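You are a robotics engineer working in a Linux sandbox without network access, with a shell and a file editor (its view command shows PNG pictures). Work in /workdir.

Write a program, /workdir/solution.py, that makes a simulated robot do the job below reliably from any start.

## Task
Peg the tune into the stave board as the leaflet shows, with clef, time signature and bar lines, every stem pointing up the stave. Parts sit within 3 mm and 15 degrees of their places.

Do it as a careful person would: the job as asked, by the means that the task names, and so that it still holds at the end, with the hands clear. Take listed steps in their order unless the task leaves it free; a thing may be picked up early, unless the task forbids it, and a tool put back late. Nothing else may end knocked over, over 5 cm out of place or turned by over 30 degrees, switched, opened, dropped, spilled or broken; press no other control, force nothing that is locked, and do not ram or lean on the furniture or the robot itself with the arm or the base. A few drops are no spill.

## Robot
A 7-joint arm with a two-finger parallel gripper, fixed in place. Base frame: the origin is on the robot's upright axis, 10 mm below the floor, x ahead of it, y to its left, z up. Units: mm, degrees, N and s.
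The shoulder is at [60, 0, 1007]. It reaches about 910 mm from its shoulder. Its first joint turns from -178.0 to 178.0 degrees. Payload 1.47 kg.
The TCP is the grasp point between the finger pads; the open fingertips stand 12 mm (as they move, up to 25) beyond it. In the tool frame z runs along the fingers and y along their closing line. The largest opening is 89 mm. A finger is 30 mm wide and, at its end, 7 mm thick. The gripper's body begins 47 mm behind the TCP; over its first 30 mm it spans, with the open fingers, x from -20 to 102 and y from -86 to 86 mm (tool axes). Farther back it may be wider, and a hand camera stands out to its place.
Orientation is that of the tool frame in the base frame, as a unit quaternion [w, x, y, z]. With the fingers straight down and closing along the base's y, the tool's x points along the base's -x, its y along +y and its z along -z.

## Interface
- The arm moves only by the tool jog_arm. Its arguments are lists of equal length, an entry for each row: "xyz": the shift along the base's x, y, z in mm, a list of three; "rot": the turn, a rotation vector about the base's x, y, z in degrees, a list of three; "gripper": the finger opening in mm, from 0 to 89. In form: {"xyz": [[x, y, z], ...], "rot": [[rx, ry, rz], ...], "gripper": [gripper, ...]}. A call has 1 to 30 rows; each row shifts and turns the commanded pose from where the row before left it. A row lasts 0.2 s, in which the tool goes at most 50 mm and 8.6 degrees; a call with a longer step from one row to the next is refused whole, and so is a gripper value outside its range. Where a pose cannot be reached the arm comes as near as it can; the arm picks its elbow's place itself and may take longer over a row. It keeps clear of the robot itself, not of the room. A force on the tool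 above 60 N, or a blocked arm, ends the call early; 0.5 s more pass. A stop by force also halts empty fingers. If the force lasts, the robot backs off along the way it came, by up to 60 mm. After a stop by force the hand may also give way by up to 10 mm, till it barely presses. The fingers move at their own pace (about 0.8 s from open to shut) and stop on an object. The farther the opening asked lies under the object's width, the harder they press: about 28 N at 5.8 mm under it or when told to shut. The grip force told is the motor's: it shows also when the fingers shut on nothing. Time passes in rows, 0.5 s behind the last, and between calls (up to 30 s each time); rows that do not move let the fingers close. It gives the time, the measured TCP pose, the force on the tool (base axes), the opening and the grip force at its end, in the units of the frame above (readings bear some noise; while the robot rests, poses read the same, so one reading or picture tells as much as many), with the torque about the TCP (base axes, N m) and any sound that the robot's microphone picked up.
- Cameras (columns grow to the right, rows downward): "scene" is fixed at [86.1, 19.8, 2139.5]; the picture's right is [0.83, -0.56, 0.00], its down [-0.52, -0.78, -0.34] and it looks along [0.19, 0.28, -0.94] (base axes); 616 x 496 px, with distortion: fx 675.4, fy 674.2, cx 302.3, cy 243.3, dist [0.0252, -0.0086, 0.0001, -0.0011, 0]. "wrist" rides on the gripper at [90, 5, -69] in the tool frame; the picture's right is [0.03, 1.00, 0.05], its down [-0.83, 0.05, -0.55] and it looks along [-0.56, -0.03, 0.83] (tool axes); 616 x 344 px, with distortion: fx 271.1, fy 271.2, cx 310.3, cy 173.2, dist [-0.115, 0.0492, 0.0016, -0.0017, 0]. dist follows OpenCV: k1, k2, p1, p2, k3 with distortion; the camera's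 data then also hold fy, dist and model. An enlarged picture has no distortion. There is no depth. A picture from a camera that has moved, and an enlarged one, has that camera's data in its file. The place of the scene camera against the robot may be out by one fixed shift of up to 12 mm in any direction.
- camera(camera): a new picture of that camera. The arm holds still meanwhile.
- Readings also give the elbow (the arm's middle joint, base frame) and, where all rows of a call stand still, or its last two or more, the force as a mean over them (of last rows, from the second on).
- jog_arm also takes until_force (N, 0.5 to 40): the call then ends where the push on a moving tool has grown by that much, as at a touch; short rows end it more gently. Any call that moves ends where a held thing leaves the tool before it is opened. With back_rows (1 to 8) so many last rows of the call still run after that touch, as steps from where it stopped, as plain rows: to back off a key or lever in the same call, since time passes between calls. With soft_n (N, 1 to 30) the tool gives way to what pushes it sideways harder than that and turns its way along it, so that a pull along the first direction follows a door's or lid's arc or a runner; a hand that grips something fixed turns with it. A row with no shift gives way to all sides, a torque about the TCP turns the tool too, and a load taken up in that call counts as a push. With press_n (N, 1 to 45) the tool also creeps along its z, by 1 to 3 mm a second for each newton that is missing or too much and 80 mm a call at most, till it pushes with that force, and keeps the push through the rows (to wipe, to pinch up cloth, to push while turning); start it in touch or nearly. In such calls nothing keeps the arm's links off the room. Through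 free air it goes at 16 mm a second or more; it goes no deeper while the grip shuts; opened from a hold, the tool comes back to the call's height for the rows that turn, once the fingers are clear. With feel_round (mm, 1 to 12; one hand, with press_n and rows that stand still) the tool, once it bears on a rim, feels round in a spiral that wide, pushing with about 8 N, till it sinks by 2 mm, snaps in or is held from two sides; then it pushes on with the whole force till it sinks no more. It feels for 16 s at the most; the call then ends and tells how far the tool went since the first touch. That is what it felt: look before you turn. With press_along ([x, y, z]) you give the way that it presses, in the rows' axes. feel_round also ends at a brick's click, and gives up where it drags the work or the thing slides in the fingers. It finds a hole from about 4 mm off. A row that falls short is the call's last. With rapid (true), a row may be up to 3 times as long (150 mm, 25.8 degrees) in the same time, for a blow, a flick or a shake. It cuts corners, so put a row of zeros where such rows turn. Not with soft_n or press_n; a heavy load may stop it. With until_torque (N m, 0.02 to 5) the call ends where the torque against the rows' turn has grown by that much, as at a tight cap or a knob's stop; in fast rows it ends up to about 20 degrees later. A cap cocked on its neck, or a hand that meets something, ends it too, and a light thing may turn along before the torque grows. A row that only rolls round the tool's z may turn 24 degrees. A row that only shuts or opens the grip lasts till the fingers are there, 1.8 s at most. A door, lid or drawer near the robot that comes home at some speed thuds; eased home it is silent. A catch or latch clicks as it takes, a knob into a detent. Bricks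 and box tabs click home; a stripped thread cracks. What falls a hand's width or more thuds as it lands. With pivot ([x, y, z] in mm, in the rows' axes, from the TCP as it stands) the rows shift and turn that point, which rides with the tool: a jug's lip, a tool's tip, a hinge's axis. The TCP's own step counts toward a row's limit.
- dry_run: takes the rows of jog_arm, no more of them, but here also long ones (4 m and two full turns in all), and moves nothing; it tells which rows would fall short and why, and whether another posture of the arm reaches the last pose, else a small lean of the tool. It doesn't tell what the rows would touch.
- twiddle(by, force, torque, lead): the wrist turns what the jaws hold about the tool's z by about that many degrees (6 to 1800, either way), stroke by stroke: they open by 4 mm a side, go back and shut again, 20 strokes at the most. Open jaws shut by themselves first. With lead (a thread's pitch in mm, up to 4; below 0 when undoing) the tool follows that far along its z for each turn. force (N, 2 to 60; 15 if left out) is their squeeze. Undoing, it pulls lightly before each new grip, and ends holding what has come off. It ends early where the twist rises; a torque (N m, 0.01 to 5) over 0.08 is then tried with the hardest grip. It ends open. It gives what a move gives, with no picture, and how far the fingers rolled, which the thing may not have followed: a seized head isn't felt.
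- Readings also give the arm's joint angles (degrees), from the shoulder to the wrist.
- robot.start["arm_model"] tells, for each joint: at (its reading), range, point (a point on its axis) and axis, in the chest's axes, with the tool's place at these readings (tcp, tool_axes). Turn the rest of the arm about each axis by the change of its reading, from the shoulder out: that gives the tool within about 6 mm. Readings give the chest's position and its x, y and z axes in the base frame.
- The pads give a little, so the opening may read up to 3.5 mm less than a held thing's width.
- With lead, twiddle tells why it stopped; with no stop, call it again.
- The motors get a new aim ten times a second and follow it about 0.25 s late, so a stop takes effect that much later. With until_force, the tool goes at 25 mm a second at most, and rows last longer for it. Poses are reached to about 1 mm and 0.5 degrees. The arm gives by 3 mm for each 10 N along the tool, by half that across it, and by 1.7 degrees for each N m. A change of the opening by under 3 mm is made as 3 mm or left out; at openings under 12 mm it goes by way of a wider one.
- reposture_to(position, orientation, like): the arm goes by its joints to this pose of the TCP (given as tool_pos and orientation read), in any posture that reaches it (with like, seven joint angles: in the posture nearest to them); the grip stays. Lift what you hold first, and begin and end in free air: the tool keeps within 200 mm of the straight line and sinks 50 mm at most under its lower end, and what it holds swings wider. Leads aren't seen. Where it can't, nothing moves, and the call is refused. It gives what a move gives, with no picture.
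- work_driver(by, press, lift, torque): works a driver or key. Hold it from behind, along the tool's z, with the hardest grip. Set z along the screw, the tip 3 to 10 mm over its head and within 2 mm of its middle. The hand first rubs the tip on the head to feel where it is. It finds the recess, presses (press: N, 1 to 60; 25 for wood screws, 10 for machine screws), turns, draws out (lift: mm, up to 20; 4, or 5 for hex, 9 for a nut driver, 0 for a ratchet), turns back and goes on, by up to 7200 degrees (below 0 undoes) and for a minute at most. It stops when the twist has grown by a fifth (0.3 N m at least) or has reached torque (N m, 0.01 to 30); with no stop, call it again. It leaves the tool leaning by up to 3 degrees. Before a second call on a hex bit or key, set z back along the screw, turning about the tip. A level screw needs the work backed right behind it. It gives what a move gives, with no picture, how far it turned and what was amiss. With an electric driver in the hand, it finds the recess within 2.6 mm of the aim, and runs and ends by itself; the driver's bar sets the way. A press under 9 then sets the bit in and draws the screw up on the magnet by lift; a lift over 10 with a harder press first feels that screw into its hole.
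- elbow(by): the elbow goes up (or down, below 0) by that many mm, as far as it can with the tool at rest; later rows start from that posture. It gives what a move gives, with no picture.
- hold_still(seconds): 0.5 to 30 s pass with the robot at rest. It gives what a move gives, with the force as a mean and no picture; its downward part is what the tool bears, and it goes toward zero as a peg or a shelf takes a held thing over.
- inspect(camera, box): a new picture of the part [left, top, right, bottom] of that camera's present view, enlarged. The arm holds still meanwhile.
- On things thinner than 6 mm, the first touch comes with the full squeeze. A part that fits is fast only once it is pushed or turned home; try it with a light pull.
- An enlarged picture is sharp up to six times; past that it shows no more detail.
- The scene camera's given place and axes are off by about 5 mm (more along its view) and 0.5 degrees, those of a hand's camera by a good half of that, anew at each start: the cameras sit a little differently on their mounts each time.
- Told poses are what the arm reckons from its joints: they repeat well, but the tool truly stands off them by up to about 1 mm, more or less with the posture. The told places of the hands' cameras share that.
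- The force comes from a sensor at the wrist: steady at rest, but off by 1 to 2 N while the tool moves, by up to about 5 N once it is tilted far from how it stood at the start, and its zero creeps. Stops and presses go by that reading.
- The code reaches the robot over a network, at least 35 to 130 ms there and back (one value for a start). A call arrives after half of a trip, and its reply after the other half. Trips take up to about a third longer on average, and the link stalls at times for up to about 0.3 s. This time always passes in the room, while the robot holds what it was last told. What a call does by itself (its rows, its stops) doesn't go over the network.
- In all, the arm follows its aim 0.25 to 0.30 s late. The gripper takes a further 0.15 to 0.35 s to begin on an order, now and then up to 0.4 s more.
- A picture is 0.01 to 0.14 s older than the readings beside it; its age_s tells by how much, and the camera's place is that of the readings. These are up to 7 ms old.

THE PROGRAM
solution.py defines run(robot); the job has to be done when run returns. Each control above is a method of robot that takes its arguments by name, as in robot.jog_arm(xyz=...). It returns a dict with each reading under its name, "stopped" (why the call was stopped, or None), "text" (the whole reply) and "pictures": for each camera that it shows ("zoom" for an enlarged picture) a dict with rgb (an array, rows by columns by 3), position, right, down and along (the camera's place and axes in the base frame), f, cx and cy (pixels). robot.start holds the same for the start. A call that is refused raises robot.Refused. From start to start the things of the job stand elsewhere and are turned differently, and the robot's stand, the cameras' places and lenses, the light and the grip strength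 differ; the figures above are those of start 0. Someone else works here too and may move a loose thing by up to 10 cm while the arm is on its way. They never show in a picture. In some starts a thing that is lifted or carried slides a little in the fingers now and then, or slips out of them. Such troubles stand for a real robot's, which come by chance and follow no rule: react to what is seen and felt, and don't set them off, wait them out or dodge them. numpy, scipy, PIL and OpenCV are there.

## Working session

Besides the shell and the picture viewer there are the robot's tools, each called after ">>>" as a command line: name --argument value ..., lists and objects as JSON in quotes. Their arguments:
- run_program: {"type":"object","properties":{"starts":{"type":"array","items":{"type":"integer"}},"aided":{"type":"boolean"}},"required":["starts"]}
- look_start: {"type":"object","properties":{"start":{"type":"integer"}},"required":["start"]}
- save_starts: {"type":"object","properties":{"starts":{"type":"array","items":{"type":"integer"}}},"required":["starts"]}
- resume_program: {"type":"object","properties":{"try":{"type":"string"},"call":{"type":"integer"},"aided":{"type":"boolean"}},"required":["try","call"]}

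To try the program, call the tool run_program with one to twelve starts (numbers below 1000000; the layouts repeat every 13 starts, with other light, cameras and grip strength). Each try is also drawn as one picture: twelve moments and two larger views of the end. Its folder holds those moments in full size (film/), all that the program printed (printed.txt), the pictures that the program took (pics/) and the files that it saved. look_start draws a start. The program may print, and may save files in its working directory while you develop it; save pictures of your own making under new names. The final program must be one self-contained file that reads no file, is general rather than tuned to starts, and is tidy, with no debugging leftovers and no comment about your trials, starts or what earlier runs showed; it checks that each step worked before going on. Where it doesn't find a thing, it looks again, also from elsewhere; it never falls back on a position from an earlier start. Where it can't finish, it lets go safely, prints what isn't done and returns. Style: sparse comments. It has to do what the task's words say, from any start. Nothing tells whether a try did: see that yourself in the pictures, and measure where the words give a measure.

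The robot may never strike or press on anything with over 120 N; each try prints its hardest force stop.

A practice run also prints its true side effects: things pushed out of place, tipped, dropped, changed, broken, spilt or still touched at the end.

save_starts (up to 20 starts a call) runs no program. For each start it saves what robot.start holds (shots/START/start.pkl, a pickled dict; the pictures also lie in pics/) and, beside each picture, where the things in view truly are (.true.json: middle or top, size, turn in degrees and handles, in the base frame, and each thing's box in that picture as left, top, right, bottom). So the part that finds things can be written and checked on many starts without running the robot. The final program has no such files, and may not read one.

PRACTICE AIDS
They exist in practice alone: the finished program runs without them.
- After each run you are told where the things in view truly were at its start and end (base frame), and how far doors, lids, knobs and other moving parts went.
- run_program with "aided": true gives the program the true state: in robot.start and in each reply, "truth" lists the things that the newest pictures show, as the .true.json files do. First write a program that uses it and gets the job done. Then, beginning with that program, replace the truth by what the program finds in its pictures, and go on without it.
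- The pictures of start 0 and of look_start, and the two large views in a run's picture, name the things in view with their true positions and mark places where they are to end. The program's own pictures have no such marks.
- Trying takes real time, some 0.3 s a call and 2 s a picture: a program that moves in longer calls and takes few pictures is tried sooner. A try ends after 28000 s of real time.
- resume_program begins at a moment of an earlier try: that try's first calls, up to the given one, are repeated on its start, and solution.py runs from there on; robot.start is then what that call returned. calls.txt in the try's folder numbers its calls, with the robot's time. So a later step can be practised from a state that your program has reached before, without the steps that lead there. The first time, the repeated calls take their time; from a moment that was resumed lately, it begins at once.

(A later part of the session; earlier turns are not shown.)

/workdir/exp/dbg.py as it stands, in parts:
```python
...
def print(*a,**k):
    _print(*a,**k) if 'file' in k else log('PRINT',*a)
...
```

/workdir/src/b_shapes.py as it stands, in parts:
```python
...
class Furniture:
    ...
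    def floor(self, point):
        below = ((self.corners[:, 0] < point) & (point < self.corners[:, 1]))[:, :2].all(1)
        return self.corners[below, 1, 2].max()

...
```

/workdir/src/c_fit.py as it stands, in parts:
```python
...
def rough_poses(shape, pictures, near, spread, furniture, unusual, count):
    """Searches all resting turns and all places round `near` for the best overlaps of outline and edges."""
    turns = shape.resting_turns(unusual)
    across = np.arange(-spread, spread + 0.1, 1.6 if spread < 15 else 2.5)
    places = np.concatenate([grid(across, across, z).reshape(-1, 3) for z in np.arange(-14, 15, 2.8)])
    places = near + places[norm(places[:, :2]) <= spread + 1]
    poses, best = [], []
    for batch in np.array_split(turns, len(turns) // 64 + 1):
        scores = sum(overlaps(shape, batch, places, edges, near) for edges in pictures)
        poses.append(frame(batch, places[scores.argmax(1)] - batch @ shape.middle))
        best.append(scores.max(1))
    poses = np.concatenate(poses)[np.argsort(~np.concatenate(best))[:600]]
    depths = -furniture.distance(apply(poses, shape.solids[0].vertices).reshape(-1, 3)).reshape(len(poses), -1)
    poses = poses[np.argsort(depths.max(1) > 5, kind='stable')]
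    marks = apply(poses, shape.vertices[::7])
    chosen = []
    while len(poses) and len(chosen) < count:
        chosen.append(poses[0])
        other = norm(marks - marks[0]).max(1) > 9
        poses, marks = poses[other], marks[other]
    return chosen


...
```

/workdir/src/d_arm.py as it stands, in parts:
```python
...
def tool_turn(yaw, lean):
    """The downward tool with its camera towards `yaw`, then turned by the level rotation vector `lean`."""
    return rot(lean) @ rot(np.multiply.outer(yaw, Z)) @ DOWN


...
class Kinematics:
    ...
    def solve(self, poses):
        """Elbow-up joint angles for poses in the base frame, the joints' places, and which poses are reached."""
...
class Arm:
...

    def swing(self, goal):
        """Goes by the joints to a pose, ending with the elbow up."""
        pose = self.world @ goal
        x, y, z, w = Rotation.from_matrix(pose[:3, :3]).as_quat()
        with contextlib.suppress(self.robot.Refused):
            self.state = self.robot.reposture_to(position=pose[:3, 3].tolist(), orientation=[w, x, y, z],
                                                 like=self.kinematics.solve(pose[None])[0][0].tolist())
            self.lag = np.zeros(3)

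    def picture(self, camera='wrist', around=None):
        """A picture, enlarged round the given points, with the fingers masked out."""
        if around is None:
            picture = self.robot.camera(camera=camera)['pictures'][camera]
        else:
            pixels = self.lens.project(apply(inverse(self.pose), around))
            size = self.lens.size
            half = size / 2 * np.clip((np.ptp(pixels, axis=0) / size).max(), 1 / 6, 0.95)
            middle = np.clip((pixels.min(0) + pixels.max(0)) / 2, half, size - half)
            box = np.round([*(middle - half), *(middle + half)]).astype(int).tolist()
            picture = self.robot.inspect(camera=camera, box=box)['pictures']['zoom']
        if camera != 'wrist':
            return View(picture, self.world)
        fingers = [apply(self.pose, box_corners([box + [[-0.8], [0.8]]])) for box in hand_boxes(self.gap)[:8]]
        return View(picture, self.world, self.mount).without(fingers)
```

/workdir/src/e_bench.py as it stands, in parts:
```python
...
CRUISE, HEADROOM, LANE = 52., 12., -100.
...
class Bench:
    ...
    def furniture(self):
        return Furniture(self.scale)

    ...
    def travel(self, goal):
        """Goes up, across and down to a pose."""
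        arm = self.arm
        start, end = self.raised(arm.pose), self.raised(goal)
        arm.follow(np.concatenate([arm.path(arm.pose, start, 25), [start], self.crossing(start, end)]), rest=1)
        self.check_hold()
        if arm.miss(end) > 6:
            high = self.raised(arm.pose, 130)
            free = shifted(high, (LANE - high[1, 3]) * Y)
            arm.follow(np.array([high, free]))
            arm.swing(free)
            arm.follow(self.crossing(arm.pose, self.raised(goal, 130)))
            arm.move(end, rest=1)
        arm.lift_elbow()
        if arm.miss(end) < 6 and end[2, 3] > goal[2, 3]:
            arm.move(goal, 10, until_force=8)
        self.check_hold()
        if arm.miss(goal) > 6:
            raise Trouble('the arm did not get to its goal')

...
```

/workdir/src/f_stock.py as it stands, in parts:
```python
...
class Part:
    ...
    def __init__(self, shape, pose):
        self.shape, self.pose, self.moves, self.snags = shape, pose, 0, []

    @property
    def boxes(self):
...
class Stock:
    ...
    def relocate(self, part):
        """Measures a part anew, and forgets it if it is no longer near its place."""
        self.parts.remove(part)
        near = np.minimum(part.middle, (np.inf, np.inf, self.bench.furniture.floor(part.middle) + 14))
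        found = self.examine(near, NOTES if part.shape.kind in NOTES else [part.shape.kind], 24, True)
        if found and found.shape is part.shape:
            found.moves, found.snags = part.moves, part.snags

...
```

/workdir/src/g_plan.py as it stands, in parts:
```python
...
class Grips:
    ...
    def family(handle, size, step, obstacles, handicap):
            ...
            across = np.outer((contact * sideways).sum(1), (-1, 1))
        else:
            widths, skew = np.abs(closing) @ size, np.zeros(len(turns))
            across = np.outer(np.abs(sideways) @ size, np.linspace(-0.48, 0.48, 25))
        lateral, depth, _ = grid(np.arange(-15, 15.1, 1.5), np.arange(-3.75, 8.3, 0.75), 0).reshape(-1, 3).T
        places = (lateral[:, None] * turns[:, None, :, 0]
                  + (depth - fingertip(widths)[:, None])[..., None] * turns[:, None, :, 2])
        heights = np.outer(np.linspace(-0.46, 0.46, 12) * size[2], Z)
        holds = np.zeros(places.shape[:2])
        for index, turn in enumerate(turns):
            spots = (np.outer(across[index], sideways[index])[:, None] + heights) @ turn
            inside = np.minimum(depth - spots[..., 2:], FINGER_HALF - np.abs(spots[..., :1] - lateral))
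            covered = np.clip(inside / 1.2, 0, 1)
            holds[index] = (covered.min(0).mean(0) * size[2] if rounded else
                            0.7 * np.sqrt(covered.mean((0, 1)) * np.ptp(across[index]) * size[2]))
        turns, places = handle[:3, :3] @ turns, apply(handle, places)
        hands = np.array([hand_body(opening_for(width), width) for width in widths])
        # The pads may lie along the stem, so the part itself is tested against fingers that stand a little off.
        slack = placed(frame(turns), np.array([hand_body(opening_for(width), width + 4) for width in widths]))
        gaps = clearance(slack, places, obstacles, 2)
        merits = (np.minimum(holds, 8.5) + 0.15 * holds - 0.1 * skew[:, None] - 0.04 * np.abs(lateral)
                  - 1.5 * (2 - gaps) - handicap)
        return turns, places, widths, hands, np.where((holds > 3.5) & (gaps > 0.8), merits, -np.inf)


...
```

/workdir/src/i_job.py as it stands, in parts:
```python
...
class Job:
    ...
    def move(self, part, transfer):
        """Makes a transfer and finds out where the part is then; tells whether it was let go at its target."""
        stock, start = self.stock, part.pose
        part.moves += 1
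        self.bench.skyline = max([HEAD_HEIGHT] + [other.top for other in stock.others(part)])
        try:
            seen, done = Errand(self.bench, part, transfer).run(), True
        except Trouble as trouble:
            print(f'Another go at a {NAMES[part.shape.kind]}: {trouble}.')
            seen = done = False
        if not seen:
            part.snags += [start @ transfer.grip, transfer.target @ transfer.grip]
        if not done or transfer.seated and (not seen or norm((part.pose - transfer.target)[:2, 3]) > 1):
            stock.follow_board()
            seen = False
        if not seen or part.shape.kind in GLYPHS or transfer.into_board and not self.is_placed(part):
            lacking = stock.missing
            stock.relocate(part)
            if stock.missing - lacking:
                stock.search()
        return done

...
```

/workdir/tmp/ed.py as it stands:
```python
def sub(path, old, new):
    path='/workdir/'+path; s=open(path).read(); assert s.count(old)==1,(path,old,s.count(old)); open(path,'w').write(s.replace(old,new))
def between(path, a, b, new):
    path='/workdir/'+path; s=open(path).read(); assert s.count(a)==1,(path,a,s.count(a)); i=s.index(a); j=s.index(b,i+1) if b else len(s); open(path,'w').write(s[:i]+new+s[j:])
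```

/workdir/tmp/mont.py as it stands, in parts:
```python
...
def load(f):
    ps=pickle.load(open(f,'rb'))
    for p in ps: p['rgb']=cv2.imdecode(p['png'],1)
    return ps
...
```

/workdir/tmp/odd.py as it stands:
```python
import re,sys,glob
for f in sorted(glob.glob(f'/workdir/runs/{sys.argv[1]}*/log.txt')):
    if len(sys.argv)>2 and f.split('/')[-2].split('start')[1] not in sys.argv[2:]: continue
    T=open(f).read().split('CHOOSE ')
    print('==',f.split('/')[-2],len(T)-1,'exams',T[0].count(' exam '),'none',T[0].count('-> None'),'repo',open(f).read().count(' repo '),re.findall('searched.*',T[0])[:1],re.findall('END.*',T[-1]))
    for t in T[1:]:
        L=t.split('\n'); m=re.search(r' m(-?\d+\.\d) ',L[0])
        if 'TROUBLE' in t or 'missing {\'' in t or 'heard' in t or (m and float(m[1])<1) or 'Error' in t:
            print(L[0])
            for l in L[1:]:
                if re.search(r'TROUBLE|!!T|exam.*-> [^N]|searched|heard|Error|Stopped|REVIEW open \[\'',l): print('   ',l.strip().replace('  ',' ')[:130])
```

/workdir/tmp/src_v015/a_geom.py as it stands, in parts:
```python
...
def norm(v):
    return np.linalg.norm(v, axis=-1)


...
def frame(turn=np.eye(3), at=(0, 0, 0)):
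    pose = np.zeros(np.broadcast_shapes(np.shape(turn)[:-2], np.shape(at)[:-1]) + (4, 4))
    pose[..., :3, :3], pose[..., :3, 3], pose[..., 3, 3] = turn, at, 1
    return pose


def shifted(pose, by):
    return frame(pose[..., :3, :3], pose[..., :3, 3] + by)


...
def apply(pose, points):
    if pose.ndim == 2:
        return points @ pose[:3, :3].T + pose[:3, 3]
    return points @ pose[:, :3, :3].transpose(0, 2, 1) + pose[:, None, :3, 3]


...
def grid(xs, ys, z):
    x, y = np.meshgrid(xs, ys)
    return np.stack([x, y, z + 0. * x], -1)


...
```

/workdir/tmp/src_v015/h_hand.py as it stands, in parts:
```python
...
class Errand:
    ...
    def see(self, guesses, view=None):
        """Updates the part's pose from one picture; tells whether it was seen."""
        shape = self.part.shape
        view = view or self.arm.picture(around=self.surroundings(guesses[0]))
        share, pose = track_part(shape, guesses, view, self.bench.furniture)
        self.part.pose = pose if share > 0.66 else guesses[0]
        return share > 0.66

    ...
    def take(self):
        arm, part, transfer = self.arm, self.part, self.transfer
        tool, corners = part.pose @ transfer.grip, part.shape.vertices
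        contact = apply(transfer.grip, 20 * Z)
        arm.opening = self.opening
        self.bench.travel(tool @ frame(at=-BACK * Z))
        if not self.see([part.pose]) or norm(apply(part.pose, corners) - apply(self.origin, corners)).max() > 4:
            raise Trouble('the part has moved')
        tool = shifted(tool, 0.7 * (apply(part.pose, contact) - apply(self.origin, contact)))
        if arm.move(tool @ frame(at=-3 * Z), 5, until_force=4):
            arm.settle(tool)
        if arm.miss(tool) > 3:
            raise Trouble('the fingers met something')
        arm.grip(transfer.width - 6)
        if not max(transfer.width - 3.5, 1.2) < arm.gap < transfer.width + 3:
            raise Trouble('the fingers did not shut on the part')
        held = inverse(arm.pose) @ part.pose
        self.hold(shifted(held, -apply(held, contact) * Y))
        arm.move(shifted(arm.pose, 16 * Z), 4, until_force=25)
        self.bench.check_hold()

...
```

```bash
cd /workdir && cat > tmp/t_x.py <<'E'
import pickle,glob,json,numpy as np,sys
for f in sorted(glob.glob('runs/%s*/calls.pkl'%sys.argv[1])):
    C=pickle.load(open(f,'rb')); Q=[]
    for n,name,kw,text in C:
        d=dict(l.split(': ',1) for l in text.split('\n') if ': ' in l); Q.append(json.loads(d['joint angles']))
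    Q=np.array(Q); L=open(f.replace('calls.pkl','log.txt')).read()
    import re; from collections import Counter
    why=Counter(re.sub(r'\d+: ','',m)[:22] for m in re.findall(r'jog_.*?\(row ([^;]*);',L))
    print(f.split('/')[1],'flip%.2f'%(abs(Q[:,2])>90).mean(),'q3>60 %.2f'%((abs(Q[:,2])>60)&(abs(Q[:,2])<120)).mean(),'q1',Q[:,0].min().round(),Q[:,0].max().round(),'repo',sum(c[1]=='reposture_to' for c in C),'ref',L.count('REFUSED rep'),'elb',sum(c[1]=='elbow' for c in C),dict(why))
E
python3 tmp/t_x.py '01[3456]'
```

```text
013_start0 flip0.02 q3>60 0.02 q1 -24.0 113.0 repo 1 ref 0 elb 4 {'joint 7 at its end (1 ': 1}
013_start1 flip0.18 q3>60 0.09 q1 -156.0 110.0 repo 1 ref 0 elb 7 {'the arm would meet the': 1}
013_start10 flip0.02 q3>60 0.06 q1 -32.0 117.0 repo 0 ref 0 elb 7 {}
013_start17 flip0.00 q3>60 0.07 q1 -32.0 111.0 repo 0 ref 0 elb 7 {}
013_start2 flip0.00 q3>60 0.04 q1 -46.0 106.0 repo 0 ref 0 elb 6 {}
013_start3 flip0.04 q3>60 0.07 q1 -55.0 108.0 repo 0 ref 0 elb 7 {}
013_start6 flip0.26 q3>60 0.13 q1 -168.0 176.0 repo 0 ref 0 elb 22 {}
013_start7 flip0.00 q3>60 0.02 q1 -25.0 108.0 repo 0 ref 0 elb 5 {}
013_start9 flip0.08 q3>60 0.05 q1 -43.0 145.0 repo 1 ref 0 elb 10 {'the arm would meet the': 1}
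014_start0 flip0.00 q3>60 0.01 q1 -35.0 106.0 repo 1 ref 0 elb 10 {'joint 7 at its end (1 ': 1}
014_start1 flip0.06 q3>60 0.05 q1 -156.0 175.0 repo 1 ref 0 elb 13 {}
014_start10 flip0.01 q3>60 0.02 q1 -31.0 115.0 repo 0 ref 0 elb 14 {}
014_start12 flip0.03 q3>60 0.02 q1 -128.0 107.0 repo 1 ref 0 elb 5 {'the arm would meet the': 1}
014_start3 flip0.02 q3>60 0.02 q1 -67.0 138.0 repo 1 ref 0 elb 15 {'the arm is stretched': 1, 'joint 6 at its end (1 ': 1}
014_start6 flip0.08 q3>60 0.04 q1 -167.0 175.0 repo 0 ref 0 elb 29 {}
014_start9 flip0.02 q3>60 0.02 q1 -50.0 144.0 repo 1 ref 0 elb 14 {'the arm would meet the': 1}
015_start10 flip0.00 q3>60 0.02 q1 -31.0 116.0 repo 0 ref 0 elb 15 {}
015_start17 flip0.52 q3>60 0.02 q1 -174.0 108.0 repo 1 ref 0 elb 40 {'the arm would meet the': 1}
015_start2 flip0.00 q3>60 0.02 q1 -68.0 93.0 repo 0 ref 0 elb 8 {}
015_start45 flip0.05 q3>60 0.03 q1 -96.0 162.0 repo 10 ref 19 elb 20 {'the arm would meet the': 86}
015_start7 flip0.00 q3>60 0.01 q1 -40.0 112.0 repo 0 ref 0 elb 16 {}
015_start8 flip0.03 q3>60 0.03 q1 -110.0 168.0 repo 2 ref 1 elb 12 {'the arm is stretched': 1, 'the arm would meet the': 4}
016_start0 flip0.00 q3>60 0.01 q1 -35.0 122.0 repo 1 ref 0 elb 16 {'joint 7 at its end (1 ': 1}
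016_start1 flip0.01 q3>60 0.04 q1 -54.0 123.0 repo 0 ref 0 elb 23 {}
016_start12 flip0.53 q3>60 0.07 q1 -175.0 111.0 repo 0 ref 0 elb 37 {}
016_start2 flip0.00 q3>60 0.02 q1 -63.0 128.0 repo 0 ref 0 elb 24 {}
016_start8 flip0.17 q3>60 0.05 q1 -157.0 176.0 repo 7 ref 0 elb 34 {'the arm is stretched': 1, 'the arm would meet the': 5, 'joint 1 at its end (1 ': 2}
016_start9 flip0.11 q3>60 0.06 q1 -172.0 175.0 repo 2 ref 1 elb 39 {'the arm would meet the': 1, 'joint 1 at its end (1 ': 4}
```

```bash
cd /workdir && cat > tmp/e.py <<'E'
exec(open('/workdir/tmp/ed.py').read())
sub('src/g_plan.py',"        holds = np.zeros(places.shape[:2])\n","        holds, bites = np.zeros((2,) + places.shape[:2])\n")
sub('src/g_plan.py',"""                            0.7 * np.sqrt(covered.mean((0, 1)) * np.ptp(across[index]) * size[2]))
""","""                            0.7 * np.sqrt(covered.mean((0, 1)) * np.ptp(across[index]) * size[2]))
            bites[index] = inside.max((0, 1))
""")
sub('src/g_plan.py',"""                  - 1.5 * (2 - gaps) - handicap)
""","""                  - 1.5 * (2 - gaps) - 2.5 * np.maximum(3.2 - bites, 0) * (not rounded) - handicap)
""")
sub('src/h_hand.py',"""        if not self.see([part.pose]) or norm(apply(part.pose, corners) - apply(self.origin, corners)).max() > 4:
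""","""        known = self.see([part.pose]) or part.remeasured
        if not known or norm(apply(part.pose, corners) - apply(self.origin, corners)).max() > 4:
""")
sub('src/f_stock.py',"""        self.shape, self.pose, self.moves, self.snags = shape, pose, 0, []
""","""        self.shape, self.pose, self.moves, self.snags = shape, pose, 0, []
        self.remeasured = False
""")
sub('src/f_stock.py',"found.moves, found.snags = part.moves, part.snags","found.moves, found.snags, found.remeasured = part.moves, part.snags, True")
sub('src/i_job.py',"""        if not seen:
            part.snags +=""","""        part.remeasured = False
        if not seen:
            part.snags +=""")
sub('src/c_fit.py',"""    across = np.arange(-spread, spread + 0.1, 1.6 if spread < 15 else 2.5)
    places = np.concatenate([grid(across, across, z).reshape(-1, 3) for z in np.arange(-14, 15, 2.8)])
""","""    step, highest = (1.6, 15) if spread < 15 else (2.5, 24)
    across = np.arange(-spread, spread + 0.1, step)
    places = np.concatenate([grid(across, across, z).reshape(-1, 3) for z in np.arange(-14, highest, 2.8)])
""")
sub('src/f_stock.py',"self.bench.furniture.floor(part.middle) + 14))","self.bench.furniture.floor(part.middle) + 8))")
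between('src/d_arm.py',"    def swing(self, goal):","    def picture",'''    def swing(self, goals):
        """Goes by the joints to the first of these poses that there is a way to, ending with the elbow up."""
        poses = self.world @ goals
        for pose, joints in zip(poses, self.kinematics.solve(poses)[0]):
            x, y, z, w = Rotation.from_matrix(pose[:3, :3]).as_quat()
            with contextlib.suppress(self.robot.Refused):
                self.state = self.robot.reposture_to(position=pose[:3, 3].tolist(), orientation=[w, x, y, z],
                                                     like=joints.tolist())
                self.lag = np.zeros(3)
                return

''')
sub('src/e_bench.py',"            arm.swing(free)\n","            arm.swing(np.array([free, shifted(free, 100 * Z), frame(tool_turn(90, 0 * X), (0, LANE, 200))]))\n")
E
python3 tmp/e.py && sh mk.sh; export OMP_NUM_THREADS=1 OPENBLAS_NUM_THREADS=1; (timeout 500 python3 tmp/t_mc.py 015_start10 1 24 bar > tmp/o1.txt 2>&1 & for r in 015_start10 015_start8 014_start9; do timeout 250 python3 - $r <<'E'
import sys,pickle; r=sys.argv[1]; sys.argv=['x',r,str(pickle.load(open(f'runs/{r}/extra.pkl','rb'))['states'][0][0])]
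exec(open('tmp/t_state.py').read())
E
done; wait; cat tmp/o1.txt)
```

```text
lint ok
015_start10 0 28 w0 B 10.2 | b0 B 9.7 | q0 L 9.8 | q1 B 5.6 | q0 L 9.4 | q1 B 5.9 | q0 L 9.3 | q1 B 5.9 | q0 L 3.0 | q1 B 5.6 | b0 B 10.3 | h0 L 8.5 | h1 B 5.9 | h0 L 6.5 | h1 L 9.2 | h2 B 5.7 | b0 B 9.0 | q0 L 5.5 | q1 B 5.6 | q0 B 9.8 | c0 B 9.3 | t0 B 9.0 | q0 L 6.4 | q1 S 3.4 | q2 B 9.9 | q0 L -0.4 | q1 S 5.4 | q2 B 9.2
015_start8 0 27 w0 B 10.2 | b0 B 10.4 | q0 B 9.9 | q0 B 9.9 | q0 L 8.0 | q1 B 6.3 | q0 B 10.0 | b0 B 10.4 | h0 L 8.8 | h1 B 6.2 | h0 L 8.5 | h1 B 6.3 | b0 B 9.7 | q0 L 9.8 | q1 B 6.2 | q0 L 9.6 | q1 B 6.2 | c0 B 9.4 | t0 B 9.5 | q0 L -2.2 | q1 L 0.8 | q2 S 3.6 | q3 B 10.0 | q0 L -5.0 | q1 L 0.2 | q2 S 3.6 | q3 B 9.2
014_start9 0 24 w0 B 10.3 | b0 B 10.2 | q0 B 9.6 | q0 B 9.9 | q0 L 9.1 | q1 B 5.7 | q0 L 8.6 | q1 B 5.6 | b0 B 10.3 | h0 L 7.5 | h1 B 5.7 | h0 L 9.5 | h1 B 5.7 | b0 B 9.5 | q0 L 8.3 | q1 B 5.7 | q0 B 9.9 | q0 L 9.5 | q1 B 5.7 | c0 B 9.3 | t0 B 9.7 | q0 L 0.5 | q1 S 3.3 | q2 B 9.2
ok bar(379,-213,-21) t123 u0 ydir-121 L3.9 B0.1
ok bar(-392,-40,-23) t109 u-180 ydir-99 L2.4 B0.0
ok bar(26,-176,-6) t90 u1 ydir75 L4.3 B0.1
ok bar(138,-98,-1) t93 u-173 ydir-89 L6.6 B0.0
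ok bar(-304,-58,-5) t92 u0 ydir174 L4.6 B0.0
ok bar(-82,-50,2) t91 u180 ydir1 L3.4 B0.1
ok bar(133,-177,-6) t90 u-1 ydir-59 L4.3 B0.1
ok bar(-412,-66,-25) t91 u180 ydir-6 L0.3 B0.1
ok bar(-14,-61,2) t90 u179 ydir144 L4.0 B0.0
ok bar(349,-95,-17) t91 u0 ydir-158 L3.4 B0.1
ok bar(-43,-248,-21) t100 u-175 ydir-44 L4.7 B0.0
ok bar(-0,-112,-9) t86 u-11 ydir112 L3.7 B0.0
ok bar(-122,-133,-6) t92 u-0 ydir37 L3.4 B0.0
ok bar(-96,-70,0) t105 u25 ydir124 L0.6 B0.0
ok bar(-200,-198,-9) t84 u-162 ydir-112 L4.3 B0.0
ok bar(-63,-75,-1) t83 u-23 ydir-67 L0.7 B0.0
FAIL bar(-290,21,-5) t92 u180 ydir-160
ok bar(-333,-238,-20) t90 u8 ydir84 L6.1 B0.0
ok bar(17,-64,2) t90 u-1 ydir-100 L3.7 B0.1
ok bar(65,-64,8) t168 u-179 ydir-168 L4.7 B0.0
ok bar(1,-89,-1) t90 u-173 ydir-84 L6.6 B0.1
ok bar(-367,-224,-18) t95 u171 ydir52 L3.7 B0.0
ok bar(85,-113,-9) t90 u-12 ydir100 L4.6 B0.0
ok bar(-131,-151,-4) t102 u180 ydir-62 L4.2 B0.0
```

>>> run_program --starts '[52,53,54,55,56,58,59]' --aided true

```text
start 52: the program ran to its end; ended at 1347 s after 723 calls; force stops 0; side effects: none; picture: runs/017_start52/film.png
truly, at the start (base frame, mm): quarter note middle [118.0, 586.0, 753.0], turned -37.0 degrees; quarter note middle [-15.0, 676.0, 739.0], turned 12.0 degrees; quarter note middle [285.0, 373.0, 747.0], turned -3.0 degrees; quarter note middle [149.0, 492.0, 751.0], turned -176.0 degrees; half note middle [549.0, 296.0, 747.0], turned 131.0 degrees; half note middle [197.0, 438.0, 745.0], turned 81.0 degrees; quarter note middle [245.0, 564.0, 752.0], turned -165.0 degrees; quarter note middle [293.0, 523.0, 748.0], turned -101.0 degrees; quarter note middle [704.0, 199.0, 739.0], turned -114.0 degrees; quarter note middle [619.0, 147.0, 750.0], turned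 124.0 degrees; whole note middle [53.0, 555.0, 742.0], turned -101.0 degrees; treble clef middle [658.0, 322.0, 752.0], turned -42.0 degrees; time signature middle [135.0, 791.0, 741.0], turned -28.0 degrees; bar line middle [201.0, 728.0, 753.0], turned 138.0 degrees; bar line middle [227.0, 704.0, 753.0], turned 139.0 degrees; bar line middle [697.0, 287.0, 753.0], turned 138.0 degrees
truly, at the end (base frame, mm): quarter note middle [492.0, 487.0, 761.0], turned -41.0 degrees; quarter note middle [365.0, 598.0, 761.0], turned -41.0 degrees; quarter note middle [528.0, 480.0, 761.0], turned -42.0 degrees; quarter note middle [319.0, 639.0, 761.0], turned -42.0 degrees; half note middle [458.0, 529.0, 761.0], turned -42.0 degrees; half note middle [442.0, 556.0, 761.0], turned -42.0 degrees; quarter note middle [545.0, 452.0, 761.0], turned -42.0 degrees; quarter note middle [568.0, 432.0, 761.0], turned -41.0 degrees; quarter note middle [395.0, 585.0, 761.0], turned -43.0 degrees; quarter note middle [342.0, 619.0, 761.0], turned -40.0 degrees; whole note middle [589.0, 375.0, 761.0], turned -42.0 degrees; treble clef middle [276.0, 690.0, 760.0], turned -41.0 degrees; time signature middle [299.0, 670.0, 760.0], turned -42.0 degrees; bar line middle [415.0, 567.0, 761.0], turned 138.0 degrees; bar line middle [478.0, 511.0, 761.0], turned 138.0 degrees; bar line middle [588.0, 414.0, 761.0], turned 139.0 degrees

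start 53: the program ran to its end; ended at 1104 s after 614 calls; force stops 0; side effects: none; picture: runs/017_start53/film.png
truly, at the start (base frame, mm): quarter note middle [219.0, 680.0, 740.0], turned -146.0 degrees; quarter note middle [254.0, 229.0, 732.0], turned 149.0 degrees; quarter note middle [40.0, 488.0, 740.0], turned 2.0 degrees; quarter note middle [474.0, 220.0, 740.0], turned -64.0 degrees; half note middle [451.0, 10.0, 732.0], turned 25.0 degrees; half note middle [144.0, 417.0, 745.0], turned -41.0 degrees; quarter note middle [325.0, 206.0, 745.0], turned 11.0 degrees; quarter note middle [384.0, 130.0, 744.0], turned -7.0 degrees; quarter note middle [386.0, 75.0, 732.0], turned -60.0 degrees; quarter note middle [552.0, -35.0, 740.0], turned 108.0 degrees; whole note middle [140.0, 655.0, 735.0], turned 122.0 degrees; treble clef middle [625.0, 153.0, 745.0], turned 130.0 degrees; time signature middle [160.0, 550.0, 743.0], turned -160.0 degrees; bar line middle [226.0, 604.0, 746.0], turned 131.0 degrees; bar line middle [249.0, 577.0, 746.0], turned 131.0 degrees; bar line middle [659.0, 114.0, 746.0], turned 131.0 degrees
truly, at the end (base frame, mm): quarter note middle [333.0, 505.0, 753.0], turned -48.0 degrees; quarter note middle [373.0, 459.0, 753.0], turned -49.0 degrees; quarter note middle [353.0, 482.0, 753.0], turned -50.0 degrees; quarter note middle [484.0, 334.0, 753.0], turned -48.0 degrees; half note middle [455.0, 380.0, 753.0], turned -49.0 degrees; half note middle [443.0, 409.0, 753.0], turned -48.0 degrees; quarter note middle [400.0, 444.0, 753.0], turned -45.0 degrees; quarter note middle [517.0, 324.0, 753.0], turned -48.0 degrees; quarter note middle [531.0, 295.0, 753.0], turned -49.0 degrees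; quarter note middle [551.0, 272.0, 753.0], turned -49.0 degrees; whole note middle [565.0, 213.0, 753.0], turned -51.0 degrees; treble clef middle [297.0, 559.0, 752.0], turned -48.0 degrees; time signature middle [318.0, 537.0, 752.0], turned -49.0 degrees; bar line middle [418.0, 423.0, 753.0], turned 132.0 degrees; bar line middle [473.0, 360.0, 753.0], turned 132.0 degrees; bar line middle [568.0, 252.0, 753.0], turned 131.0 degrees

start 54: the simulator could not run this start; take another

start 55: the program ran to its end; ended at 2804 s after 1110 calls; force stops 0; side effects: none; picture: runs/017_start55/film.png
truly, at the start (base frame, mm): quarter note middle [322.0, 388.0, 743.0], turned 23.0 degrees; quarter note middle [471.0, 457.0, 736.0], turned -33.0 degrees; quarter note middle [317.0, 51.0, 740.0], turned -67.0 degrees; quarter note middle [326.0, 177.0, 737.0], turned 16.0 degrees; half note middle [606.0, -293.0, 745.0], turned 131.0 degrees; half note middle [360.0, 415.0, 741.0], turned -120.0 degrees; quarter note middle [322.0, -22.0, 743.0], turned -48.0 degrees; quarter note middle [303.0, -139.0, 739.0], turned -117.0 degrees; quarter note middle [471.0, -164.0, 748.0], turned 63.0 degrees; quarter note middle [551.0, -357.0, 737.0], turned 86.0 degrees; whole note middle [457.0, 372.0, 748.0], turned 154.0 degrees; treble clef middle [438.0, -331.0, 743.0], turned 172.0 degrees; time signature middle [617.0, 401.0, 746.0], turned 85.0 degrees; bar line middle [532.0, 334.0, 750.0], turned 91.0 degrees; bar line middle [533.0, 300.0, 750.0], turned 91.0 degrees; bar line middle [555.0, -317.0, 750.0], turned -42.0 degrees
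truly, at the end (base frame, mm): quarter note middle [339.0, 394.0, 745.0], turned -58.0 degrees; quarter note middle [471.0, 457.0, 736.0], turned -33.0 degrees; quarter note middle [317.0, 51.0, 740.0], turned -67.0 degrees; quarter note middle [326.0, 177.0, 737.0], turned 17.0 degrees; half note middle [607.0, -293.0, 745.0], turned 131.0 degrees; half note middle [360.0, 415.0, 741.0], turned -120.0 degrees; quarter note middle [322.0, -21.0, 742.0], turned -48.0 degrees; quarter note middle [303.0, -139.0, 739.0], turned -117.0 degrees; quarter note middle [471.0, -164.0, 748.0], turned 63.0 degrees; quarter note middle [551.0, -357.0, 737.0], turned 85.0 degrees; whole note middle [536.0, -170.0, 758.0], turned 95.0 degrees; treble clef middle [438.0, -331.0, 743.0], turned 172.0 degrees; time signature middle [617.0, 401.0, 746.0], turned 85.0 degrees; bar line middle [532.0, 335.0, 750.0], turned 91.0 degrees; bar line middle [533.0, 300.0, 750.0], turned 91.0 degrees; bar line middle [555.0, -317.0, 750.0], turned -42.0 degrees
RuntimeError('dev cap')

start 56: the program ran to its end; ended at 2802 s after 1336 calls; force stops 0; side effects: stv note3 on the floor; picture: runs/017_start56/film.png
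truly, at the start (base frame, mm): quarter note middle [147.0, 500.0, 730.0], turned -158.0 degrees; quarter note middle [136.0, 622.0, 730.0], turned 74.0 degrees; quarter note middle [314.0, 524.0, 735.0], turned 124.0 degrees; quarter note middle [319.0, 410.0, 738.0], turned -46.0 degrees; half note middle [772.0, 109.0, 721.0], turned -170.0 degrees; half note middle [296.0, 789.0, 722.0], turned -37.0 degrees; quarter note middle [376.0, 256.0, 718.0], turned 71.0 degrees; quarter note middle [496.0, 53.0, 721.0], turned 43.0 degrees; quarter note middle [515.0, 275.0, 730.0], turned 110.0 degrees; quarter note middle [619.0, 63.0, 743.0], turned 68.0 degrees; whole note middle [447.0, 195.0, 733.0], turned 64.0 degrees; treble clef middle [702.0, 200.0, 734.0], turned -52.0 degrees; time signature middle [380.0, 762.0, 732.0], turned -95.0 degrees; bar line middle [308.0, 697.0, 735.0], turned 128.0 degrees; bar line middle [331.0, 668.0, 735.0], turned 128.0 degrees; bar line middle [736.0, 157.0, 735.0], turned 97.0 degrees
truly, at the end (base frame, mm): quarter note middle [455.0, 535.0, 743.0], turned -56.0 degrees; quarter note middle [564.0, 398.0, 743.0], turned -53.0 degrees; quarter note middle [600.0, 384.0, 743.0], turned -56.0 degrees; quarter note middle [262.0, 272.0, 1.0], turned 149.0 degrees; half note middle [536.0, 449.0, 743.0], turned -50.0 degrees; half note middle [296.0, 790.0, 722.0], turned -37.0 degrees; quarter note middle [434.0, 561.0, 743.0], turned -52.0 degrees; quarter note middle [631.0, 330.0, 743.0], turned -51.0 degrees; quarter note middle [612.0, 354.0, 743.0], turned -54.0 degrees; quarter note middle [482.0, 518.0, 743.0], turned -52.0 degrees; whole note middle [642.0, 267.0, 743.0], turned 129.0 degrees; treble clef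 middle [380.0, 646.0, 742.0], turned -52.0 degrees; time signature middle [400.0, 621.0, 742.0], turned -52.0 degrees; bar line middle [499.0, 496.0, 743.0], turned 128.0 degrees; bar line middle [554.0, 426.0, 743.0], turned 128.0 degrees; bar line middle [648.0, 308.0, 743.0], turned 128.0 degrees
RuntimeError('dev cap')

start 58: the program ran to its end; ended at 1136 s after 614 calls; force stops 0; side effects: none; picture: runs/017_start58/film.png
truly, at the start (base frame, mm): quarter note middle [479.0, 378.0, 730.0], turned -25.0 degrees; quarter note middle [307.0, 40.0, 722.0], turned 2.0 degrees; quarter note middle [346.0, 230.0, 730.0], turned -95.0 degrees; quarter note middle [312.0, -34.0, 724.0], turned -83.0 degrees; half note middle [401.0, -230.0, 735.0], turned 108.0 degrees; half note middle [456.0, 442.0, 721.0], turned -80.0 degrees; quarter note middle [243.0, -297.0, 721.0], turned -29.0 degrees; quarter note middle [295.0, -132.0, 724.0], turned -12.0 degrees; quarter note middle [430.0, -133.0, 723.0], turned -96.0 degrees; quarter note middle [372.0, -334.0, 735.0], turned -15.0 degrees; whole note middle [457.0, 209.0, 733.0], turned -45.0 degrees; treble clef middle [497.0, -306.0, 734.0], turned 84.0 degrees; time signature middle [361.0, 403.0, 723.0], turned -53.0 degrees; bar line middle [561.0, 318.0, 735.0], turned 84.0 degrees; bar line middle [557.0, 282.0, 735.0], turned -96.0 degrees; bar line middle [486.0, -374.0, 735.0], turned -123.0 degrees
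truly, at the end (base frame, mm): quarter note middle [557.0, 135.0, 743.0], turned -96.0 degrees; quarter note middle [561.0, 71.0, 743.0], turned -96.0 degrees; quarter note middle [554.0, 103.0, 743.0], turned -96.0 degrees; quarter note middle [537.0, -70.0, 743.0], turned -97.0 degrees; half note middle [552.0, -16.0, 743.0], turned -96.0 degrees; half note middle [565.0, 15.0, 743.0], turned -97.0 degrees; quarter note middle [540.0, -133.0, 743.0], turned -96.0 degrees; quarter note middle [553.0, -103.0, 743.0], turned -98.0 degrees; quarter note middle [560.0, 167.0, 743.0], turned -95.0 degrees; quarter note middle [537.0, -165.0, 743.0], turned -97.0 degrees; whole note middle [502.0, -217.0, 743.0], turned -95.0 degrees; treble clef middle [577.0, 232.0, 742.0], turned -95.0 degrees; time signature middle [574.0, 201.0, 742.0], turned -96.0 degrees; bar line middle [558.0, 43.0, 743.0], turned 84.0 degrees; bar line middle [549.0, -43.0, 743.0], turned -96.0 degrees; bar line middle [534.0, -192.0, 743.0], turned -96.0 degrees

start 59: the program ran to its end; ended at 2801 s after 1041 calls; force stops 0; side effects: stv note3 is still touched; picture: runs/017_start59/film.png
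truly, at the start (base frame, mm): quarter note middle [218.0, 798.0, 720.0], turned 5.0 degrees; quarter note middle [265.0, 571.0, 731.0], turned -80.0 degrees; quarter note middle [112.0, 538.0, 723.0], turned 28.0 degrees; quarter note middle [309.0, 547.0, 731.0], turned -51.0 degrees; half note middle [624.0, 127.0, 723.0], turned 122.0 degrees; half note middle [288.0, 357.0, 731.0], turned -19.0 degrees; quarter note middle [538.0, 41.0, 722.0], turned 104.0 degrees; quarter note middle [209.0, 422.0, 727.0], turned 10.0 degrees; quarter note middle [435.0, 199.0, 726.0], turned 98.0 degrees; quarter note middle [480.0, 135.0, 723.0], turned 58.0 degrees; whole note middle [159.0, 760.0, 726.0], turned 150.0 degrees; treble clef middle [639.0, 272.0, 735.0], turned 132.0 degrees; time signature middle [94.0, 706.0, 729.0], turned -164.0 degrees; bar line middle [244.0, 714.0, 736.0], turned 132.0 degrees; bar line middle [267.0, 688.0, 736.0], turned 132.0 degrees; bar line middle [673.0, 233.0, 736.0], turned -18.0 degrees
truly, at the end (base frame, mm): quarter note middle [218.0, 798.0, 720.0], turned 6.0 degrees; quarter note middle [265.0, 571.0, 731.0], turned -80.0 degrees; quarter note middle [112.0, 538.0, 723.0], turned 28.0 degrees; quarter note middle [554.0, 156.0, 781.0], turned -39.0 degrees; half note middle [624.0, 127.0, 723.0], turned 122.0 degrees; half note middle [288.0, 357.0, 731.0], turned -19.0 degrees; quarter note middle [565.0, 389.0, 744.0], turned -49.0 degrees; quarter note middle [545.0, 411.0, 744.0], turned -48.0 degrees; quarter note middle [435.0, 199.0, 726.0], turned 98.0 degrees; quarter note middle [480.0, 135.0, 723.0], turned 58.0 degrees; whole note middle [579.0, 331.0, 744.0], turned 130.0 degrees; treble clef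 middle [639.0, 272.0, 735.0], turned 132.0 degrees; time signature middle [106.0, 713.0, 729.0], turned 132.0 degrees; bar line middle [244.0, 714.0, 736.0], turned 132.0 degrees; bar line middle [582.0, 369.0, 744.0], turned 131.0 degrees; bar line middle [673.0, 233.0, 736.0], turned -18.0 degrees
RuntimeError('dev cap')
```

```bash
cd /workdir && ls && wc -l src/*.py exp/*.py && ls -d */ | head -50 && python3 tmp/odd.py 017 2>&1 | head -100
```

```text
exp
mk.sh
pics
runs
shots
solution.py
src
start0
tmp
   206 src/a_geom.py
   167 src/b_shapes.py
   210 src/c_fit.py
    55 src/c_leaflet.py
   140 src/c_tray.py
   219 src/d_arm.py
   187 src/e_bench.py
   172 src/f_stock.py
   221 src/g_plan.py
   141 src/h_hand.py
   162 src/i_job.py
    77 exp/dbg.py
    31 exp/e1.py
    25 exp/e2.py
    32 exp/e3.py
    55 exp/e4.py
    23 exp/e5.py
    21 exp/inject.py
    90 exp/lib0.py
    40 exp/rec.py
  2274 total
exp/
pics/
runs/
shots/
src/
start0/
tmp/
== 017_start52 29 exams 17 none 1 repo 0 ['searched () {} missing {} t 325.4'] ['END calls 723 pics 211 t 1346.7 cpu 164 real 1320 rss 587']
== 017_start53 25 exams 17 none 1 repo 0 ['searched () {} missing {} t 334.9'] ['END calls 614 pics 178 t 1104.3 cpu 93 real 992 rss 551']
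== 017_start55 3 exams 18 none 2 repo 2 ['searched () {} missing {} t 419.9'] ['END calls 1111 pics 504 t 2804.3 cpu 931 real 2751 rss 688']
#241 t511 open15 ba(347,-11,-0) t1 y47 u9 mv0 SEAT m10.3 w4.7 phi0 1>0 sh0.0 x179,4 1s
    see #244 0.34 [0. 0. 0.] [0 0 0] gap 12.5 !!T:ba [ 5.1 4. -0.2] dt-1
    TROUBLE take #244 the part has moved
    exam #291 [-350 -200 -12] qu+0.13 -> qu(-348,-198,-11) t91 y119 u-180 ok 3s
    exam #422 [ 59 -217 -10] qu+0.13 qu+0.09 -> qu(60,-216,-10) t93 y145 u-171 ok 3s
    exam #422 [ 66 -210 -12] -> qu(60,-216,-10) t93 y145 u-171 ok 6s
    exam #435 [216 -92 -11] qu+0.15 qu+0.12 -> qu(216,-92,-11) t90 y62 u167 ok 3s
    exam #435 [226 -92 -12] -> qu(216,-92,-11) t90 y62 u167 ok 6s
    exam #453 [317 30 -10] ha+0.05 ha+0.01 ha+0.01 ha+0.02 ha+0.02 -> ha(316,30,-10) t91 y-55 u-180 ok 13s
    exam #453 [328 22 -12] -> ha(316,30,-10) t91 y-55 u-180 ok 15s
    searched () {} missing {'bar': 1} t 1273.4
#532 t1273 open15 ba(-270,-19,0) t0 y0 u151 mv0 SEAT m10.4 w4.7 phi0 0>0 sh0.0 x179,4 1s
    see #535 0.28 [0. 0. 0.] [0 0 0] gap 11.9 !!T:ba [ 5.  0.1 -0.5] dt-0
    TROUBLE take #535 the part has moved
    exam #783 [ 380 -106 -12] qu-0.03 --1.00 qu+0.03 --1.00 -> qu(381,-118,-10) t68 y0 u-179 !!T:cl [-12.5 -24.6  0.8] dt-52 18s
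    searched () {} missing {'bar': 2} t 2001.5
    exam #839 [-367  74 -11] ti+0.04 ti+0.04 ti+0.05 ti+0.05 -> ti(-363,72,-9) t92 y64 u-0 ok 11s
    exam #913 [206 -24  8] wh-0.09 wh-0.09 wh+0.03 wh+0.03 -> wh(205,-24,8) t2 y5 u-61 ok 11s
    exam #932 [ 362 -127 -11] cl+0.21 -> cl(365,-123,-7) t16 y-99 u-35 ok 3s
    exam #944 [ 381 -117 -19] qu+0.07 qu+0.14 qu-0.01 -> qu(374,-133,-12) t80 y-180 u-179 !!T:cl [-14.  28.3  1.1] dt-64 7s
    exam #963 [389  8 -19] qu-0.02 qu-0.01 qu+0.11 qu+0.10 -> qu(389,8,-17) t70 y175 u-180 ok 10s
    REVIEW open ['the bar line in column 15', 'the quarter note in column 14', 'the quarter note in column 13'] q0.70/y-16 h0.69/y-29 
    if s.last['time_s']>CAP or time.time()-T0>CAP*2: raise RuntimeError('dev cap')
    RuntimeError: dev cap
== 017_start56 27 exams 17 none 1 repo 1 ['searched () {} missing {} t 356.9'] ['END calls 1337 pics 536 t 2802.3 cpu 604 real 2651 rss 813']
#204 t412 open14 qu(-92,-210,-1) t9 y5 u81 mv0 SEAT m9.6 w14.6 phi110 -11>-4 sh0.0 x163,-14 1s
    TROUBLE travel #212 the part has left the fingers
    #213 jog_ 429.4 [ -80.68 -196.06  69.78] F [ 0.6 0.3 -0.2] gap 21.2 0.0 [16, 16, 42, 133, -37, 32, -66] ['heard: thud']
    searched () {} missing {'quarter': 1} t 796.0
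#631 t1299 open5 qu(70,-259,-20) t89 y-146 u-6 mv0 LAY m0.3 w15.8 phi-100 -6>-8 sh0.0 x339,-149 3s
#777 t1559 open2 None None 1s
    searched () {'thorough': False} missing {'quarter': 1} t 1919.5
#933 t1920 open2 None None 1s
    searched () {'thorough': True} missing {'quarter': 1} t 2285.9
#1099 t2286 open2 None None 1s
    searched () {'thorough': False} missing {'quarter': 1} t 2676.5
#1261 t2676 open2 None None 1s
    if s.last['time_s']>CAP or time.time()-T0>CAP*2: raise RuntimeError('dev cap')
    RuntimeError: dev cap
== 017_start58 25 exams 17 none 1 repo 0 ['searched () {} missing {} t 397.3'] ['END calls 614 pics 184 t 1135.9 cpu 132 real 1007 rss 576']
#523 t979 open1 qu(121,-100,-12) t90 y90 u-17 mv0 LAY m-1.4 w3.0 phi-36 -2>-2 sh0.0 x-334,-187 5s
== 017_start59 7 exams 70 none 56 repo 1 ["searched () {} missing {'quarter': 2, 'bar': 2, 'half': 1, 'whole': 1} t 1080.1"] ['END calls 1043 pics 470 t 2801.3 cpu 988 real 2844 rss 659']
#743 t2036 open14 qu(324,-177,1) t91 y1 u180 mv1 SEAT m5.9 w14.2 phi-90 -31>59 sh0.0 x152,-13 0s
    exam #826 [152 -14  7] qu+0.06 -> qu(152,-14,8) t1 y-1 u20 ok 3s
    searched () {} missing {'bar': 1, 'half': 1} t 2658.7
#1033 t2771 open12 qu(-117,-79,-11) t91 y83 u-180 mv0 LAY m8.6 w13.8 phi-80 -10>9 sh0.0 x316,-177 6s
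    if s.last['time_s']>CAP or time.time()-T0>CAP*2: raise RuntimeError('dev cap')
    RuntimeError: dev cap
    if s.last['time_s']>CAP or time.time()-T0>CAP*2: raise RuntimeError('dev cap')
    RuntimeError: dev cap
```

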